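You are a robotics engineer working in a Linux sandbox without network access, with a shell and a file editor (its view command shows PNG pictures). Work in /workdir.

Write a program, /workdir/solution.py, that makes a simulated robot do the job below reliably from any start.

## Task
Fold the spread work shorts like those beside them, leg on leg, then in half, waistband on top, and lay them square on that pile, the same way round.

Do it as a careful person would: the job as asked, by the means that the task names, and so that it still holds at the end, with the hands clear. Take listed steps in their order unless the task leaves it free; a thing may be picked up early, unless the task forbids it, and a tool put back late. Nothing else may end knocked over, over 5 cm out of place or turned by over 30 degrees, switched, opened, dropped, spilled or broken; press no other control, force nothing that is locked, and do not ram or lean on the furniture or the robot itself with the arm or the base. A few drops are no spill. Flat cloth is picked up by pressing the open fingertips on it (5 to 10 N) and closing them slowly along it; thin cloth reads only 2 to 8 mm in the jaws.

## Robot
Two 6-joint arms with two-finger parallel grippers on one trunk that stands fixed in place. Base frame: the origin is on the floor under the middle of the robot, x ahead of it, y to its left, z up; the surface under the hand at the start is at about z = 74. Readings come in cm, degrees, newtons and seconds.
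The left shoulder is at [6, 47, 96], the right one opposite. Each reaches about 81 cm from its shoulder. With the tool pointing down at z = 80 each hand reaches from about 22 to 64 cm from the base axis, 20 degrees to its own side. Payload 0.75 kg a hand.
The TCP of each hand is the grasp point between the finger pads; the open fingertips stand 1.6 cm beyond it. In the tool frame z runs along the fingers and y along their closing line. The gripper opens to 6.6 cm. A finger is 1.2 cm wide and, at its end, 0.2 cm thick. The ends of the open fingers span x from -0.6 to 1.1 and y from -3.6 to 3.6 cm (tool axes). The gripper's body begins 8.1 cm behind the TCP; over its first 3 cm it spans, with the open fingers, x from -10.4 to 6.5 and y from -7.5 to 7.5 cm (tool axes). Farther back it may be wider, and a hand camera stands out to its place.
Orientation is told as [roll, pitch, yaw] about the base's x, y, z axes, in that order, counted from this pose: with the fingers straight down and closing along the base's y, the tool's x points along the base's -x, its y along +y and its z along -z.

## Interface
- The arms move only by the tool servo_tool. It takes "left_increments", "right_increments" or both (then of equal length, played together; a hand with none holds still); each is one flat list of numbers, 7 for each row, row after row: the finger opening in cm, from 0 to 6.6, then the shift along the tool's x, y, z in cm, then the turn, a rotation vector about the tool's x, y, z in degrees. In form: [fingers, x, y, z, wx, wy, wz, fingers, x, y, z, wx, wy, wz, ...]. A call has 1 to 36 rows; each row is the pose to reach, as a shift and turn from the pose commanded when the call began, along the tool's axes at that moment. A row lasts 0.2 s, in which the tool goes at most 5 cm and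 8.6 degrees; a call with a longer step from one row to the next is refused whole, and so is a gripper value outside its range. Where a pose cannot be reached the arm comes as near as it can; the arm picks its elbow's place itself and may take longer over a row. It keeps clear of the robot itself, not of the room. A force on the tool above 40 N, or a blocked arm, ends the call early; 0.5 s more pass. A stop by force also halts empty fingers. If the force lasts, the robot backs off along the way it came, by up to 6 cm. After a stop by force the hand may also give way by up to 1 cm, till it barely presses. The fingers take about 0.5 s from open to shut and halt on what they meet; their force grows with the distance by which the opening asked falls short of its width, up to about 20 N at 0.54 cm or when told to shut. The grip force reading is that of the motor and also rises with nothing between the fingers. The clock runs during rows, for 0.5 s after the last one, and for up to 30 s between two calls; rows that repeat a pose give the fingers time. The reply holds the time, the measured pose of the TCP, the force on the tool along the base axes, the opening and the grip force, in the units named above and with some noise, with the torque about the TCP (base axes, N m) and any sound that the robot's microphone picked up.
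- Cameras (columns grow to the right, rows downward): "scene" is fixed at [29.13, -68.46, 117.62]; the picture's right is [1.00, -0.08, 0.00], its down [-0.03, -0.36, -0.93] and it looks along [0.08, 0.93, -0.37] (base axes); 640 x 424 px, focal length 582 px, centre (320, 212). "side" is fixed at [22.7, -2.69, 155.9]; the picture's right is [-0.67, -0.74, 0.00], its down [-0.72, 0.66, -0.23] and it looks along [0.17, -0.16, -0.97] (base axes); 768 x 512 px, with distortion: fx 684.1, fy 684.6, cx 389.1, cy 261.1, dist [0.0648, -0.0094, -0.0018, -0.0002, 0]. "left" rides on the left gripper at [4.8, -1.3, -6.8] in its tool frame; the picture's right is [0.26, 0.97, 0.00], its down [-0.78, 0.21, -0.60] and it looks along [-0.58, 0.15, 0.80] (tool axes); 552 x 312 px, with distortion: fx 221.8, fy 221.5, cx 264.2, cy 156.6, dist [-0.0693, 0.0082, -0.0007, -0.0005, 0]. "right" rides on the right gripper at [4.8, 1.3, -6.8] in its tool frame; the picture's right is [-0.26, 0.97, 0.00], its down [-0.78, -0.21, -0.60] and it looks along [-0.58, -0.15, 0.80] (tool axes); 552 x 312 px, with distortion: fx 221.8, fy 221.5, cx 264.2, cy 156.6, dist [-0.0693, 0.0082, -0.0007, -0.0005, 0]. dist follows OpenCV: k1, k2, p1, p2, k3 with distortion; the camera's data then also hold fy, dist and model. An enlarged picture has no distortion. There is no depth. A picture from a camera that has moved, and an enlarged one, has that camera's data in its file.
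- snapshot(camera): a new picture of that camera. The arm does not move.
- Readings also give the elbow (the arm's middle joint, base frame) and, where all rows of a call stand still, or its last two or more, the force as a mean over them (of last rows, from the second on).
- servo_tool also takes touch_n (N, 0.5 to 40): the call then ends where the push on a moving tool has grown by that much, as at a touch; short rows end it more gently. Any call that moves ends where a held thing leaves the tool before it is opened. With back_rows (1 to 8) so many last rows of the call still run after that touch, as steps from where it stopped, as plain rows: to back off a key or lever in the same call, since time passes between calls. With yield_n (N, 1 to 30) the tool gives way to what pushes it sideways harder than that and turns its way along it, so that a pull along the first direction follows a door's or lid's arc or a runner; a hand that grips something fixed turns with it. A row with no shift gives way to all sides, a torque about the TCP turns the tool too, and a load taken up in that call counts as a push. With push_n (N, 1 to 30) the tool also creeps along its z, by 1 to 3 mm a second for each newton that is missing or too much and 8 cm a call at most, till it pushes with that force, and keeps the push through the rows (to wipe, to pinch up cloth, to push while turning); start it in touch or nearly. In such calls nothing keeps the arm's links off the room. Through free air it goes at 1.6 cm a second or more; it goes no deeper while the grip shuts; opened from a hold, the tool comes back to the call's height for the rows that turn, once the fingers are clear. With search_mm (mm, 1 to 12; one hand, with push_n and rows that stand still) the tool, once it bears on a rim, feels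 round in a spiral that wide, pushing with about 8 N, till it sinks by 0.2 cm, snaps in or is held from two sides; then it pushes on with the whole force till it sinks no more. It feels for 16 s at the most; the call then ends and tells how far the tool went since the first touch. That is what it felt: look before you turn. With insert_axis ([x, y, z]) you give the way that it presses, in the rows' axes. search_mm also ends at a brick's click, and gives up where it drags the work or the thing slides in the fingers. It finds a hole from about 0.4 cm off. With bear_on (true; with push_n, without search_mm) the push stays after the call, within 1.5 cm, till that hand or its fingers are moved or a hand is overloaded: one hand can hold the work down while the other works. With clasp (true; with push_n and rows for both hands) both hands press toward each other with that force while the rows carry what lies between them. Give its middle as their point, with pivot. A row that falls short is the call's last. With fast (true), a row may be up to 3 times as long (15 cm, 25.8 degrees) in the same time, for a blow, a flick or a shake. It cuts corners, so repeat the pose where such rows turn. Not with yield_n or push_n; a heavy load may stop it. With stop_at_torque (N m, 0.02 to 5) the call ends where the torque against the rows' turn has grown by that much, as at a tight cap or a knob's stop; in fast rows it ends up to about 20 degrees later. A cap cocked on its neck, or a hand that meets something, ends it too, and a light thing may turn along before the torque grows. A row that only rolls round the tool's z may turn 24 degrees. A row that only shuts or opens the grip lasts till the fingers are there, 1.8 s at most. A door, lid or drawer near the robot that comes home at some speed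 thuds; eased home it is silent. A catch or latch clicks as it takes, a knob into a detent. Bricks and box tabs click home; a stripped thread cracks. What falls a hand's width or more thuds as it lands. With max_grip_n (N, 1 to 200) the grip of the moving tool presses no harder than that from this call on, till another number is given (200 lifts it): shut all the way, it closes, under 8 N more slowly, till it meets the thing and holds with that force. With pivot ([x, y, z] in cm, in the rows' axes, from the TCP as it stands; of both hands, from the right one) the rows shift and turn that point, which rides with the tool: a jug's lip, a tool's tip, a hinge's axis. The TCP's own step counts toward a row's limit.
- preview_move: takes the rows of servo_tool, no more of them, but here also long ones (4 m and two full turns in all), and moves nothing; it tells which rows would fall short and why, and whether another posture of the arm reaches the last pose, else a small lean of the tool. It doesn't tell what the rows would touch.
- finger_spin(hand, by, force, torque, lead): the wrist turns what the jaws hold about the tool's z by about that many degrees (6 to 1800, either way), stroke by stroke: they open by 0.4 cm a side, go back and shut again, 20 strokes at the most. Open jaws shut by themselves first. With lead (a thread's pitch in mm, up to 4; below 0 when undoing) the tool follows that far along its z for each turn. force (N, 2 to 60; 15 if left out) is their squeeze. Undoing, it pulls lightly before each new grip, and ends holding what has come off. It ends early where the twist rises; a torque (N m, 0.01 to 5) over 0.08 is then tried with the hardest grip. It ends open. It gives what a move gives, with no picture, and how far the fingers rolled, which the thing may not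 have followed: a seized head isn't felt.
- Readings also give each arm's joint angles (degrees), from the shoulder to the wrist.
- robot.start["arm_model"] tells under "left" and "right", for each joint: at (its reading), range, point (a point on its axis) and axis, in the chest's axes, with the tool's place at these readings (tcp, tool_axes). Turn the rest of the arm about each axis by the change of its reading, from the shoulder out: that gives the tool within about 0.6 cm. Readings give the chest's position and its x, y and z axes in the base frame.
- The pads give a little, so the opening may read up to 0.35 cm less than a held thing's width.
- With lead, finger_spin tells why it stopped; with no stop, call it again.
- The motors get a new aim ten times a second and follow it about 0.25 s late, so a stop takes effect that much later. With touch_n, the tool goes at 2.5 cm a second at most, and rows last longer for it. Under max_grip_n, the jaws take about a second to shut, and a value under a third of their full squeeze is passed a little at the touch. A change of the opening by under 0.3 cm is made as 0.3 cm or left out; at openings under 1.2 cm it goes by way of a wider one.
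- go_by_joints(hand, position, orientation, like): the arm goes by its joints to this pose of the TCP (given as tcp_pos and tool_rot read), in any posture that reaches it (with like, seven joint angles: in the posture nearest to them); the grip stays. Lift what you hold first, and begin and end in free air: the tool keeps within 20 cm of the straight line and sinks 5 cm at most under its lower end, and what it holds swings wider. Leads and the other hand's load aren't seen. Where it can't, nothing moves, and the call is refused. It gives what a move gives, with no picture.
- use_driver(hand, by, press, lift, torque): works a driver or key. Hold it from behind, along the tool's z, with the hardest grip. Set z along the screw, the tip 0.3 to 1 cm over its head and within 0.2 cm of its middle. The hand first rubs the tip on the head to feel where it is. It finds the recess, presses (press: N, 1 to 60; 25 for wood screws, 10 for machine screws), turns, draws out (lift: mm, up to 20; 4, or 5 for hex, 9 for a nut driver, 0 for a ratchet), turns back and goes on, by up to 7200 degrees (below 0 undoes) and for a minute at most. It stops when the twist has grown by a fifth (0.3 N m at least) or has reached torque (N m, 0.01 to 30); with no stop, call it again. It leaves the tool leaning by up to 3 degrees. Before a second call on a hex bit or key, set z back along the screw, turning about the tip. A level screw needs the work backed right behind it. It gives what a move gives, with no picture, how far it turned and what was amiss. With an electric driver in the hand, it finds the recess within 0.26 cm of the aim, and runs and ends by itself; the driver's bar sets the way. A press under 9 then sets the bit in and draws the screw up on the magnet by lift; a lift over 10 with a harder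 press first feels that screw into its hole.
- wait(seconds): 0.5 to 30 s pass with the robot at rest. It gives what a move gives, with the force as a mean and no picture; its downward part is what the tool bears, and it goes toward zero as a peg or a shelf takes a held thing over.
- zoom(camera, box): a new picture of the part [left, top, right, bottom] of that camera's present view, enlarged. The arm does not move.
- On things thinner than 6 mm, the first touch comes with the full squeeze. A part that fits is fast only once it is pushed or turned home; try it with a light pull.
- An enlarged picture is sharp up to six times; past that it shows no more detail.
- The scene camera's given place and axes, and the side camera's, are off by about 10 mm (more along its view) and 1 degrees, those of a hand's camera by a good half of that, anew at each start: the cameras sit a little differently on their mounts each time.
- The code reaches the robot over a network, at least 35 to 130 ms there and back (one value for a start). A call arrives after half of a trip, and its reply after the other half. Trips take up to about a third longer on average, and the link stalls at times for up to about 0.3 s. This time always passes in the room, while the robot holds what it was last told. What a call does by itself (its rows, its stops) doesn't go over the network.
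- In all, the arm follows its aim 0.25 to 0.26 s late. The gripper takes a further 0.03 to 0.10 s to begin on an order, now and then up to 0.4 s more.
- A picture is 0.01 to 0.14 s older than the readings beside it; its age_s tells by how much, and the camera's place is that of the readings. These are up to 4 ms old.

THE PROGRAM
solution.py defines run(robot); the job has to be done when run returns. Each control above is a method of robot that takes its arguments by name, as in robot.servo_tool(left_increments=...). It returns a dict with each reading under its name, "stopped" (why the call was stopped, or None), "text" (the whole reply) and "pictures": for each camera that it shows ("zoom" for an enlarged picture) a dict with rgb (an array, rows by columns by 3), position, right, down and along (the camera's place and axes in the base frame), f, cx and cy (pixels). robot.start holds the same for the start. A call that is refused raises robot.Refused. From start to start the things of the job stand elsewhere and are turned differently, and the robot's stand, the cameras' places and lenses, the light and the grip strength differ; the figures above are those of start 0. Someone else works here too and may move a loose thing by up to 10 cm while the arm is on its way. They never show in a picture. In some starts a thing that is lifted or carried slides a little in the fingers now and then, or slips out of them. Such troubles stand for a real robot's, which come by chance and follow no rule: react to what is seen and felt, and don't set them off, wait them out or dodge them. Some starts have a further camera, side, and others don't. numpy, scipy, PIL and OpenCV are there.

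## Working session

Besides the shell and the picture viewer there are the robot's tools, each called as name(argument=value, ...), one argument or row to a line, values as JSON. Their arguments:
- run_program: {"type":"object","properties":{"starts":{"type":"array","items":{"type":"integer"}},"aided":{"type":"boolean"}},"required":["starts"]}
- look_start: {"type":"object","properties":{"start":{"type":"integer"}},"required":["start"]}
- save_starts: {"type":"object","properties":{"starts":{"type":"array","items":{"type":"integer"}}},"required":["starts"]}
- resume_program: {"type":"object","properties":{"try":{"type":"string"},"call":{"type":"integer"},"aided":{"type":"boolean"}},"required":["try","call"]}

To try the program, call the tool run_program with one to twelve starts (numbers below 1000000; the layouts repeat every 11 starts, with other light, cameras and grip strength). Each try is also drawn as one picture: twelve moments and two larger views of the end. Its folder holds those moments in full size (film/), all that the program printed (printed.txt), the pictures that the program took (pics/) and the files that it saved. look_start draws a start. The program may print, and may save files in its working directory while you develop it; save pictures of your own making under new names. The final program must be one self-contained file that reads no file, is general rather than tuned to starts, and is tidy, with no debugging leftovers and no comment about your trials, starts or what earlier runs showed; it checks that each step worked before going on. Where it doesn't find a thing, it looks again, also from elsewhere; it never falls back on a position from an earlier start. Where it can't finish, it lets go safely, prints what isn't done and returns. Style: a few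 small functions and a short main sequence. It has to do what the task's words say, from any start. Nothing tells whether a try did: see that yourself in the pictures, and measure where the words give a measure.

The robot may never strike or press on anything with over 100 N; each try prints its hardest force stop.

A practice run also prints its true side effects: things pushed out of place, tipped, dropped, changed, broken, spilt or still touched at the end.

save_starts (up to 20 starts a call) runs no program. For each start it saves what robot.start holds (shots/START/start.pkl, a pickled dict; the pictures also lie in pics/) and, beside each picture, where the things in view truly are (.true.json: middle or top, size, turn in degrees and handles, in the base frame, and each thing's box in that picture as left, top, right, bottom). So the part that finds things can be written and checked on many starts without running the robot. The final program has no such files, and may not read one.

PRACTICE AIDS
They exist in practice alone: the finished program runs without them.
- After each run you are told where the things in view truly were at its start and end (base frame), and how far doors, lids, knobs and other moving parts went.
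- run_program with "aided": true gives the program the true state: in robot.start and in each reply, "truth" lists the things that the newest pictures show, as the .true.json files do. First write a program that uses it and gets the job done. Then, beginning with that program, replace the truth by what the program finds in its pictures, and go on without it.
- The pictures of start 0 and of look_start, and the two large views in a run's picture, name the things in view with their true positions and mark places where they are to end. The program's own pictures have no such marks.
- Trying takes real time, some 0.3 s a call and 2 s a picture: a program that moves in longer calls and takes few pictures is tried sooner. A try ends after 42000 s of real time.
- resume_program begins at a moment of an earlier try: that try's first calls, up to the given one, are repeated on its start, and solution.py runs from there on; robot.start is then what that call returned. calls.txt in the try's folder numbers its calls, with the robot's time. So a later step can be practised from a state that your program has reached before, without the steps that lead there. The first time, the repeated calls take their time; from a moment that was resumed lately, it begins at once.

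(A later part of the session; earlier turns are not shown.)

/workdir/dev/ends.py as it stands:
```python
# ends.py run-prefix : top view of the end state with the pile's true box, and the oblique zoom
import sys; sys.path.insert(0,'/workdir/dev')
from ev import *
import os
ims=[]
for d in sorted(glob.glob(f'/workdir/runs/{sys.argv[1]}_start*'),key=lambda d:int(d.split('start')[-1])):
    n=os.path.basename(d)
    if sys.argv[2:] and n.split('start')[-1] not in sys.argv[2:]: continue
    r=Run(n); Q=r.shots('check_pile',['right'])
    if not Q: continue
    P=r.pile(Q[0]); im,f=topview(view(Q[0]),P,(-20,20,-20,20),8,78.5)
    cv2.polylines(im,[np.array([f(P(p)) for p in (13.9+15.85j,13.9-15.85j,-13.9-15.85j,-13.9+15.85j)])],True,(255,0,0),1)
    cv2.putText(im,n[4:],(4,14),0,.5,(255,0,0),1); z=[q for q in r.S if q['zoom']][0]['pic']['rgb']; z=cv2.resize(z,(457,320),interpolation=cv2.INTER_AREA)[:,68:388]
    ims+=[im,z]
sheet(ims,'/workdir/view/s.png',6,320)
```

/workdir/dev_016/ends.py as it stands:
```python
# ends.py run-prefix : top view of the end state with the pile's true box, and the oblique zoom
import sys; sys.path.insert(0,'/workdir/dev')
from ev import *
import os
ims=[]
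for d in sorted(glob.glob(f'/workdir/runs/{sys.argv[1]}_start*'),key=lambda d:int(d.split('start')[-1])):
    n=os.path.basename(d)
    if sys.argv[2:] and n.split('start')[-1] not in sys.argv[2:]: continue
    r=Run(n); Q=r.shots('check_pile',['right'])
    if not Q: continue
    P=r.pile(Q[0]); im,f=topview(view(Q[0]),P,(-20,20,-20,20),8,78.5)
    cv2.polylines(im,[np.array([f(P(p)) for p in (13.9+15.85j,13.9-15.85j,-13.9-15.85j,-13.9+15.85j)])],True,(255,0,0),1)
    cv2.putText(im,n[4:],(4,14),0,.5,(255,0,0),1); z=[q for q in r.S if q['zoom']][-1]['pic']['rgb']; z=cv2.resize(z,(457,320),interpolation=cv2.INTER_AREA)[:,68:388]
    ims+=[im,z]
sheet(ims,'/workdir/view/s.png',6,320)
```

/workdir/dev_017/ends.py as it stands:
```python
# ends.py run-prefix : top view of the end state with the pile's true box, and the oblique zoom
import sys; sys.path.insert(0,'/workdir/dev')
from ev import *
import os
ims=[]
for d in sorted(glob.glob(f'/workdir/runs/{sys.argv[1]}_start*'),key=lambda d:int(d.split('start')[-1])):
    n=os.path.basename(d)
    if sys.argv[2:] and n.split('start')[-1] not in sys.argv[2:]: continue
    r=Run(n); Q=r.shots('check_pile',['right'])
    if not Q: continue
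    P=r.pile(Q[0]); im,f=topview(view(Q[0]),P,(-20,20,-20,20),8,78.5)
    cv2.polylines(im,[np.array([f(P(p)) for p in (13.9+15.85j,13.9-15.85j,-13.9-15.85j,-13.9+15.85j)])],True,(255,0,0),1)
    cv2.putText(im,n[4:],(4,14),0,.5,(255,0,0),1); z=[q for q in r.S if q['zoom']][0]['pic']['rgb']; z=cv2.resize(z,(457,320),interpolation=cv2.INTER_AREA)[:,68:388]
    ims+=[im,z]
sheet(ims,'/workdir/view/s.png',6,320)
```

run_program(
  starts=[200,201,202,203,204,205,206,207,208,209,210,211],
  aided=true,
)

```text
start 200: the program ran to its end; ended at 110 s after 79 calls; force stops 0; side effects: none; picture: runs/019_start200/film.png
truly, at the start (base frame, cm): blue work shorts middle [46.3, 12.0, 74.3], its own corners (two of the hem, then the upper outer ends) [[22.5, 43.7, 74.7], [22.5, -19.7, 74.6], [70.4, -7.9, 74.7], [70.4, 31.4, 75.1]], the middle of its top edge [70.5, 12.0, 74.2], 100% lying open; folded blue shorts middle [48.1, -41.2, 74.8], turned -107.0 degrees; folded blue shorts middle [49.2, -42.6, 76.4], turned -105.0 degrees
truly, at the end (base frame, cm): blue work shorts middle [47.0, -40.9, 78.2], its own corners (two of the hem, then the upper outer ends) [[46.8, -58.3, 77.5], [49.3, -59.0, 77.7], [60.9, -50.4, 77.4], [58.4, -50.2, 80.3]], the middle of its top edge [65.3, -32.9, 79.0], 31% lying open; folded blue shorts middle [49.2, -42.6, 76.4], turned -105.0 degrees; folded blue shorts middle [48.1, -41.2, 74.8], turned -107.0 degrees

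start 201: the program ran to its end; ended at 118 s after 79 calls; force stops 0; side effects: none; picture: runs/019_start201/film.png
truly, at the start (base frame, cm): blue work shorts middle [42.6, 2.1, 74.3], its own corners (two of the hem, then the upper outer ends) [[19.0, 33.9, 74.6], [18.6, -29.5, 74.6], [66.6, -17.9, 74.7], [66.8, 21.4, 75.1]], the middle of its top edge [66.8, 1.9, 74.2], 100% lying open; folded blue shorts middle [41.8, -58.3, 76.4], turned -78.0 degrees; folded blue shorts middle [40.1, -58.1, 74.8], turned -80.0 degrees
truly, at the end (base frame, cm): blue work shorts middle [39.0, -57.9, 78.2], its own corners (two of the hem, then the upper outer ends) [[48.6, -70.8, 77.3], [50.8, -70.4, 77.4], [56.0, -58.2, 77.4], [53.8, -61.4, 79.7]], the middle of its top edge [51.3, -43.0, 79.4], 31% lying open; folded blue shorts middle [41.8, -58.3, 76.4], turned -78.0 degrees; folded blue shorts middle [40.1, -58.1, 74.8], turned -80.0 degrees

start 202: the program ran to its end; ended at 126 s after 87 calls; force stops 0; side effects: none; picture: runs/019_start202/film.png
truly, at the start (base frame, cm): blue work shorts middle [51.3, 12.0, 74.3], its own corners (two of the hem, then the upper outer ends) [[27.5, 43.7, 74.7], [27.5, -19.7, 74.6], [75.5, -7.8, 74.7], [75.4, 31.5, 75.1]], the middle of its top edge [75.5, 12.0, 74.2], 100% lying open
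truly, at the end (base frame, cm): blue work shorts middle [49.5, -42.4, 78.1], its own corners (two of the hem, then the upper outer ends) [[54.1, -58.5, 77.1], [55.7, -60.5, 77.8], [66.1, -46.4, 77.4], [63.4, -46.8, 80.2]], the middle of its top edge [64.6, -28.5, 78.9], 32% lying open; folded blue shorts middle [52.0, -43.3, 76.4], turned -89.0 degrees; folded blue shorts middle [50.0, -43.6, 74.8], turned -92.0 degrees

start 203: the program ran to its end; ended at 129 s after 81 calls; force stops 0; side effects: none; picture: runs/019_start203/film.png
truly, at the start (base frame, cm): blue work shorts middle [46.3, 7.0, 74.3], its own corners (two of the hem, then the upper outer ends) [[22.5, 38.7, 74.7], [22.5, -24.7, 74.6], [70.4, -12.9, 74.7], [70.4, 26.4, 75.1]], the middle of its top edge [70.5, 7.0, 74.2], 100% lying open; folded blue shorts middle [54.0, -48.7, 76.4], turned -105.0 degrees; folded blue shorts middle [53.0, -47.3, 74.8], turned -108.0 degrees
truly, at the end (base frame, cm): blue work shorts middle [51.7, -48.0, 78.1], its own corners (two of the hem, then the upper outer ends) [[49.6, -63.7, 75.3], [49.8, -65.7, 74.9], [64.9, -58.6, 77.4], [63.4, -57.3, 80.6]], the middle of its top edge [71.1, -40.9, 78.8], 31% lying open; folded blue shorts middle [54.0, -48.7, 76.4], turned -105.0 degrees; folded blue shorts middle [53.0, -47.3, 74.8], turned -108.0 degrees

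start 204: the program ran to its end; ended at 130 s after 89 calls; force stops 0; side effects: none; picture: runs/019_start204/film.png
truly, at the start (base frame, cm): blue work shorts middle [43.1, 7.4, 74.3], its own corners (two of the hem, then the upper outer ends) [[19.8, 39.4, 74.7], [18.9, -24.0, 74.6], [67.0, -12.8, 74.7], [67.5, 26.5, 75.1]], the middle of its top edge [67.3, 7.0, 74.2], 100% lying open
truly, at the end (base frame, cm): blue work shorts middle [39.5, -51.6, 78.2], its own corners (two of the hem, then the upper outer ends) [[45.7, -66.3, 77.3], [50.4, -65.8, 76.7], [56.5, -53.2, 77.3], [53.5, -56.9, 79.9]], the middle of its top edge [53.2, -38.7, 79.9], 32% lying open; folded blue shorts middle [41.3, -52.9, 76.4], turned -86.0 degrees; folded blue shorts middle [39.4, -52.9, 74.8], turned -88.0 degrees

start 205: the program ran to its end; ended at 112 s after 78 calls; force stops 0; side effects: none; picture: runs/019_start205/film.png
truly, at the start (base frame, cm): blue work shorts middle [46.3, 7.0, 74.3], its own corners (two of the hem, then the upper outer ends) [[22.5, 38.7, 74.7], [22.5, -24.7, 74.6], [70.4, -12.9, 74.7], [70.4, 26.4, 75.1]], the middle of its top edge [70.5, 7.0, 74.2], 100% lying open; folded blue shorts middle [49.7, -45.9, 76.4], turned -109.0 degrees; folded blue shorts middle [49.0, -44.3, 74.8], turned -112.0 degrees
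truly, at the end (base frame, cm): blue work shorts middle [47.4, -44.7, 78.1], its own corners (two of the hem, then the upper outer ends) [[45.1, -61.0, 75.8], [46.6, -63.2, 76.6], [61.2, -54.7, 77.4], [58.6, -55.1, 80.0]], the middle of its top edge [66.5, -38.0, 79.0], 31% lying open; folded blue shorts middle [49.7, -45.9, 76.4], turned -109.0 degrees; folded blue shorts middle [49.0, -44.3, 74.8], turned -112.0 degrees

start 206: the program ran to its end; ended at 122 s after 79 calls; force stops 0; side effects: none; picture: runs/019_start206/film.png
truly, at the start (base frame, cm): blue work shorts middle [46.3, -8.0, 74.3], its own corners (two of the hem, then the upper outer ends) [[22.5, 23.7, 74.7], [22.5, -39.7, 74.6], [70.4, -27.9, 74.7], [70.4, 11.4, 75.1]], the middle of its top edge [70.5, -8.0, 74.2], 100% lying open; folded blue shorts middle [43.8, -64.2, 76.4], turned -89.0 degrees; folded blue shorts middle [41.8, -64.4, 74.8], turned -92.0 degrees
truly, at the end (base frame, cm): blue work shorts middle [41.1, -63.3, 78.1], its own corners (two of the hem, then the upper outer ends) [[45.2, -79.1, 77.4], [46.2, -80.2, 76.8], [57.3, -68.8, 77.4], [54.9, -68.0, 80.1]], the middle of its top edge [57.6, -50.8, 79.2], 32% lying open; folded blue shorts middle [43.8, -64.2, 76.4], turned -89.0 degrees; folded blue shorts middle [41.8, -64.4, 74.8], turned -92.0 degrees

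start 207: the program ran to its end; ended at 124 s after 86 calls; force stops 0; side effects: none; picture: runs/019_start207/film.png
truly, at the start (base frame, cm): blue work shorts middle [46.3, 7.0, 74.3], its own corners (two of the hem, then the upper outer ends) [[22.5, 38.7, 74.7], [22.5, -24.7, 74.6], [70.5, -12.8, 74.7], [70.4, 26.5, 75.1]], the middle of its top edge [70.5, 7.0, 74.2], 100% lying open
truly, at the end (base frame, cm): blue work shorts middle [41.2, -46.3, 78.2], its own corners (two of the hem, then the upper outer ends) [[44.6, -61.7, 77.3], [45.6, -64.3, 78.6], [56.8, -53.4, 77.4], [54.6, -53.6, 80.0]], the middle of its top edge [58.6, -35.7, 79.0], 31% lying open; folded blue shorts middle [43.6, -47.4, 76.4], turned -97.0 degrees; folded blue shorts middle [41.8, -46.6, 74.8], turned -100.0 degrees

start 208: the program ran to its end; ended at 121 s after 80 calls; force stops 0; side effects: none; picture: runs/019_start208/film.png
truly, at the start (base frame, cm): blue work shorts middle [46.3, 7.0, 74.3], its own corners (two of the hem, then the upper outer ends) [[22.5, 38.7, 74.7], [22.5, -24.7, 74.6], [70.4, -12.9, 74.7], [70.4, 26.4, 75.1]], the middle of its top edge [70.5, 7.0, 74.2], 100% lying open; folded blue shorts middle [40.9, -44.2, 76.4], turned -99.0 degrees; folded blue shorts middle [39.3, -43.2, 74.8], turned -101.0 degrees
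truly, at the end (base frame, cm): blue work shorts middle [38.6, -43.0, 78.2], its own corners (two of the hem, then the upper outer ends) [[42.5, -59.3, 77.3], [44.9, -60.1, 77.8], [54.2, -48.8, 77.4], [51.6, -50.3, 79.7]], the middle of its top edge [55.2, -32.2, 79.2], 31% lying open; folded blue shorts middle [40.9, -44.2, 76.4], turned -99.0 degrees; folded blue shorts middle [39.3, -43.2, 74.8], turned -101.0 degrees

start 209: the program ran to its end; ended at 125 s after 86 calls; force stops 0; side effects: none; picture: runs/019_start209/film.png
truly, at the start (base frame, cm): blue work shorts middle [46.3, -8.0, 74.3], its own corners (two of the hem, then the upper outer ends) [[22.5, 23.7, 74.7], [22.5, -39.7, 74.6], [70.4, -27.9, 74.7], [70.4, 11.4, 75.1]], the middle of its top edge [70.5, -8.0, 74.2], 100% lying open
truly, at the end (base frame, cm): blue work shorts middle [51.4, -58.8, 78.1], its own corners (two of the hem, then the upper outer ends) [[53.7, -75.2, 77.4], [56.8, -76.6, 77.4], [67.1, -65.2, 77.4], [65.0, -65.8, 80.1]], the middle of its top edge [67.9, -47.2, 78.9], 32% lying open; folded blue shorts middle [53.7, -60.1, 76.4], turned -95.0 degrees; folded blue shorts middle [51.7, -59.5, 74.8], turned -97.0 degrees

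start 210: the program ran to its end; ended at 119 s after 80 calls; force stops 0; side effects: none; picture: runs/019_start210/film.png
truly, at the start (base frame, cm): blue work shorts middle [51.3, 12.0, 74.3], its own corners (two of the hem, then the upper outer ends) [[27.5, 43.7, 74.7], [27.5, -19.7, 74.6], [75.4, -7.9, 74.7], [75.4, 31.4, 75.1]], the middle of its top edge [75.5, 12.0, 74.2], 100% lying open
truly, at the end (base frame, cm): blue work shorts middle [53.7, -39.6, 78.2], its own corners (two of the hem, then the upper outer ends) [[63.1, -54.2, 76.9], [65.1, -54.1, 77.3], [70.3, -40.0, 77.3], [68.2, -41.9, 79.9]], the middle of its top edge [64.8, -23.2, 79.2], 31% lying open; folded blue shorts middle [55.5, -39.9, 76.4], turned -75.0 degrees; folded blue shorts middle [53.5, -39.5, 74.8], turned -77.0 degrees

start 211: the program ran to its end; ended at 131 s after 88 calls; force stops 0; side effects: none; picture: runs/019_start211/film.png
truly, at the start (base frame, cm): blue work shorts middle [46.3, 12.0, 74.3], its own corners (two of the hem, then the upper outer ends) [[22.5, 43.7, 74.7], [22.5, -19.7, 74.6], [70.5, -7.8, 74.7], [70.4, 31.5, 75.1]], the middle of its top edge [70.5, 12.0, 74.2], 100% lying open
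truly, at the end (base frame, cm): blue work shorts middle [48.4, -40.3, 78.2], its own corners (two of the hem, then the upper outer ends) [[58.2, -53.2, 76.3], [58.2, -54.7, 77.0], [61.3, -49.0, 77.5], [58.7, -50.2, 80.5]], the middle of its top edge [63.8, -32.1, 79.4], 29% lying open; folded blue shorts middle [49.2, -42.5, 76.4], turned -105.0 degrees; folded blue shorts middle [48.1, -41.2, 74.8], turned -107.0 degrees
The job is not done: the shorts do not lie square on the pile
```

```bash
cd /workdir; for s in $(seq 200 211); do echo -n "$s "; grep RESULT runs/019_start$s/log.txt | cut -c8-230; grep -E "excess the pile|PRINT|Traceback|short by|stopped" runs/019_start$s/log.txt | cut -c1-200; done; python3 dev/ends.py 019
```

```text
200 F((49.2-42.6j),-15.0) [ 1.7-15.8j  4.3-15.8j 13.3 -4.5j 10.9 -5.j  13. +13.5j] rect [  4.3-15.8j  13.1+14.2j -12.6+14.7j -15.1-13.2j] [77.7 78.2 78.1 77.7] mid (-2.6+1.1j) top 81.2
> excess the pile 1.9
201 F((41.8-58.3j),12.0) [ 4.1-13.6j  6.3-13.7j 13.9 -2.9j 11.1 -5.5j 12.5+13.j ] rect [-12.6-15.3j   6.3-13.7j  12.5+14.6j -14.3+13.8j] [78.1 77.4 78.4 78.4] mid (-2.7+1j) top 80.9
  #57 t=84.7 (4.4) n=14 L [44.3 21.9 74.7] rot=[ -1 -27 -95] F=[0 1 3] gap=1.08 n=14 R [43.1  2.6 74.6] rot=[ -2 -26  90] F=[-2 -1  2] gap=1.13 push ['stopped in row 11 (right hand): the held thing le
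> excess the pile 2.9
202 F((52-43.3j),1.0) [ 1.8-15.2j  3.4-17.3j 14.  -3.3j 11.3 -3.7j 12.9+14.6j] rect [-14.5-13.9j   3.4-17.3j  12.9+15.1j -13.4+14.7j] [78.7 77.8 78.1 79.4] mid (-2.5+0.9j) top 80.2
> excess the pile 2.9
203 F((54-48.7j),-15.0) [-0.4-15.6j  0.3-17.5j 13.1 -6.7j 11.3 -5.9j 14.5+12.j ] rect [  1.1-17.j   14.6+12.1j -11.7+15.j  -16.5-13.1j] [76.  77.8 79.2 78.5] mid (-2.4+0.1j) top 80.6
  #57 t=82.8 (4.8) n=14 L [44.6 21.9 74.7] rot=[  2 -25 -94] F=[-2  1  3] gap=1.4 n=14 R [43.5  2.6 74.7] rot=[ -3 -28  88] F=[-2 -2  2] gap=0.94 push ['stopped in row 11 (left hand): the held thing l
> excess the pile 3.1
204 F((41.3-52.9j),4.0) [ 3.5-13.7j  8.2-13.5j 15.1 -1.4j 11.9 -4.8j 12.9+13.3j] rect [-12.9-14.4j   8.2-13.5j  12.9+15.1j -12.9+13.8j] [78.1 76.7 78.9 79.9] mid (-1.7+1.4j) top 80.6
> excess the pile 2.8
205 F((49.7-45.9j),-19.0) [ 0.6-15.8j  2.7-17.4j 13.7 -4.6j 11.4 -5.8j 13.3+12.9j] rect [  2.7-17.4j  13.2+13.8j -12.5+14.3j -15.6-13.8j] [76.6 78.4 79.6 78.5] mid (-2.6+0.4j) top 80.7
> excess the pile 2.8
206 F((43.8-64.2j),1.0) [ 1.1-14.9j  2.1-16.j  13.4 -4.8j 11.  -4.j  14. +13.2j] rect [  2.8-15.7j  14.1+13.7j -12.4+14.9j -15.3-13.5j] [78.  78.4 80.5 78.9] mid (-2.7+0.9j) top 81.0
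> excess the pile 2.9
207 F((43.6-47.4j),-7.0) [ 2.7-14.1j  4. -16.5j 13.8 -4.3j 11.7 -4.8j 13.5+13.4j] rect [  4. -16.5j  13.5+14.1j -13.6+12.8j -14.2-13.9j] [78.6 78.3 78.4 78.4] mid (-2.5+0.8j) top 82.0
> excess the pile 2.4
208 F((40.9-44.2j),-9.0) [ 3.9-14.7j  6.4-15.1j 13.9 -2.5j 11.5 -4.4j 12.2+14.1j] rect [  6.4-15.1j  12.1+15.3j -14.7+12.7j -13. -15.1j] [77.8 77.7 80.2 77.6] mid (-2.5+0.8j) top 80.6
> excess the pile 1.7
209 F((53.7-60.1j),-5.0) [ 1.3-15.j   4.5-16.2j 13.8 -3.9j 11.8 -4.7j 13. +14.1j] rect [  4.5-16.2j  13. +14.7j -13.2+14.9j -14.9-14.j ] [77.4 78.1 79.6 78.9] mid (-2.4+1.1j) top 80.4
> excess the pile 2.5
210 F((55.5-39.9j),15.0) [ 3.6-15.8j  5.6-16.2j 14.3 -3.9j 11.7 -5.2j 13.3+13.7j] rect [-13.5-14.j    5.6-16.2j  13.3+14.5j -13.1+13.6j] [78.  77.3 78.4 80.2] mid (-1.7+0.8j) top 81.2
> excess the pile 2.4
211 F((49.2-42.5j),-15.0) [11.5 -8.j  11.9 -9.5j 13.4 -3.1j 11.2 -5.j  11.4+13.8j] rect [ 11.9 -9.5j  11.4+14.7j -15.6+13.j  -10.7-13.8j] [77.  78.9 77.9 79.4] mid (-1.3+1.9j) top 80.7
> excess the pile 4.2
PRINT The job is not done: the shorts do not lie square on the pile
```

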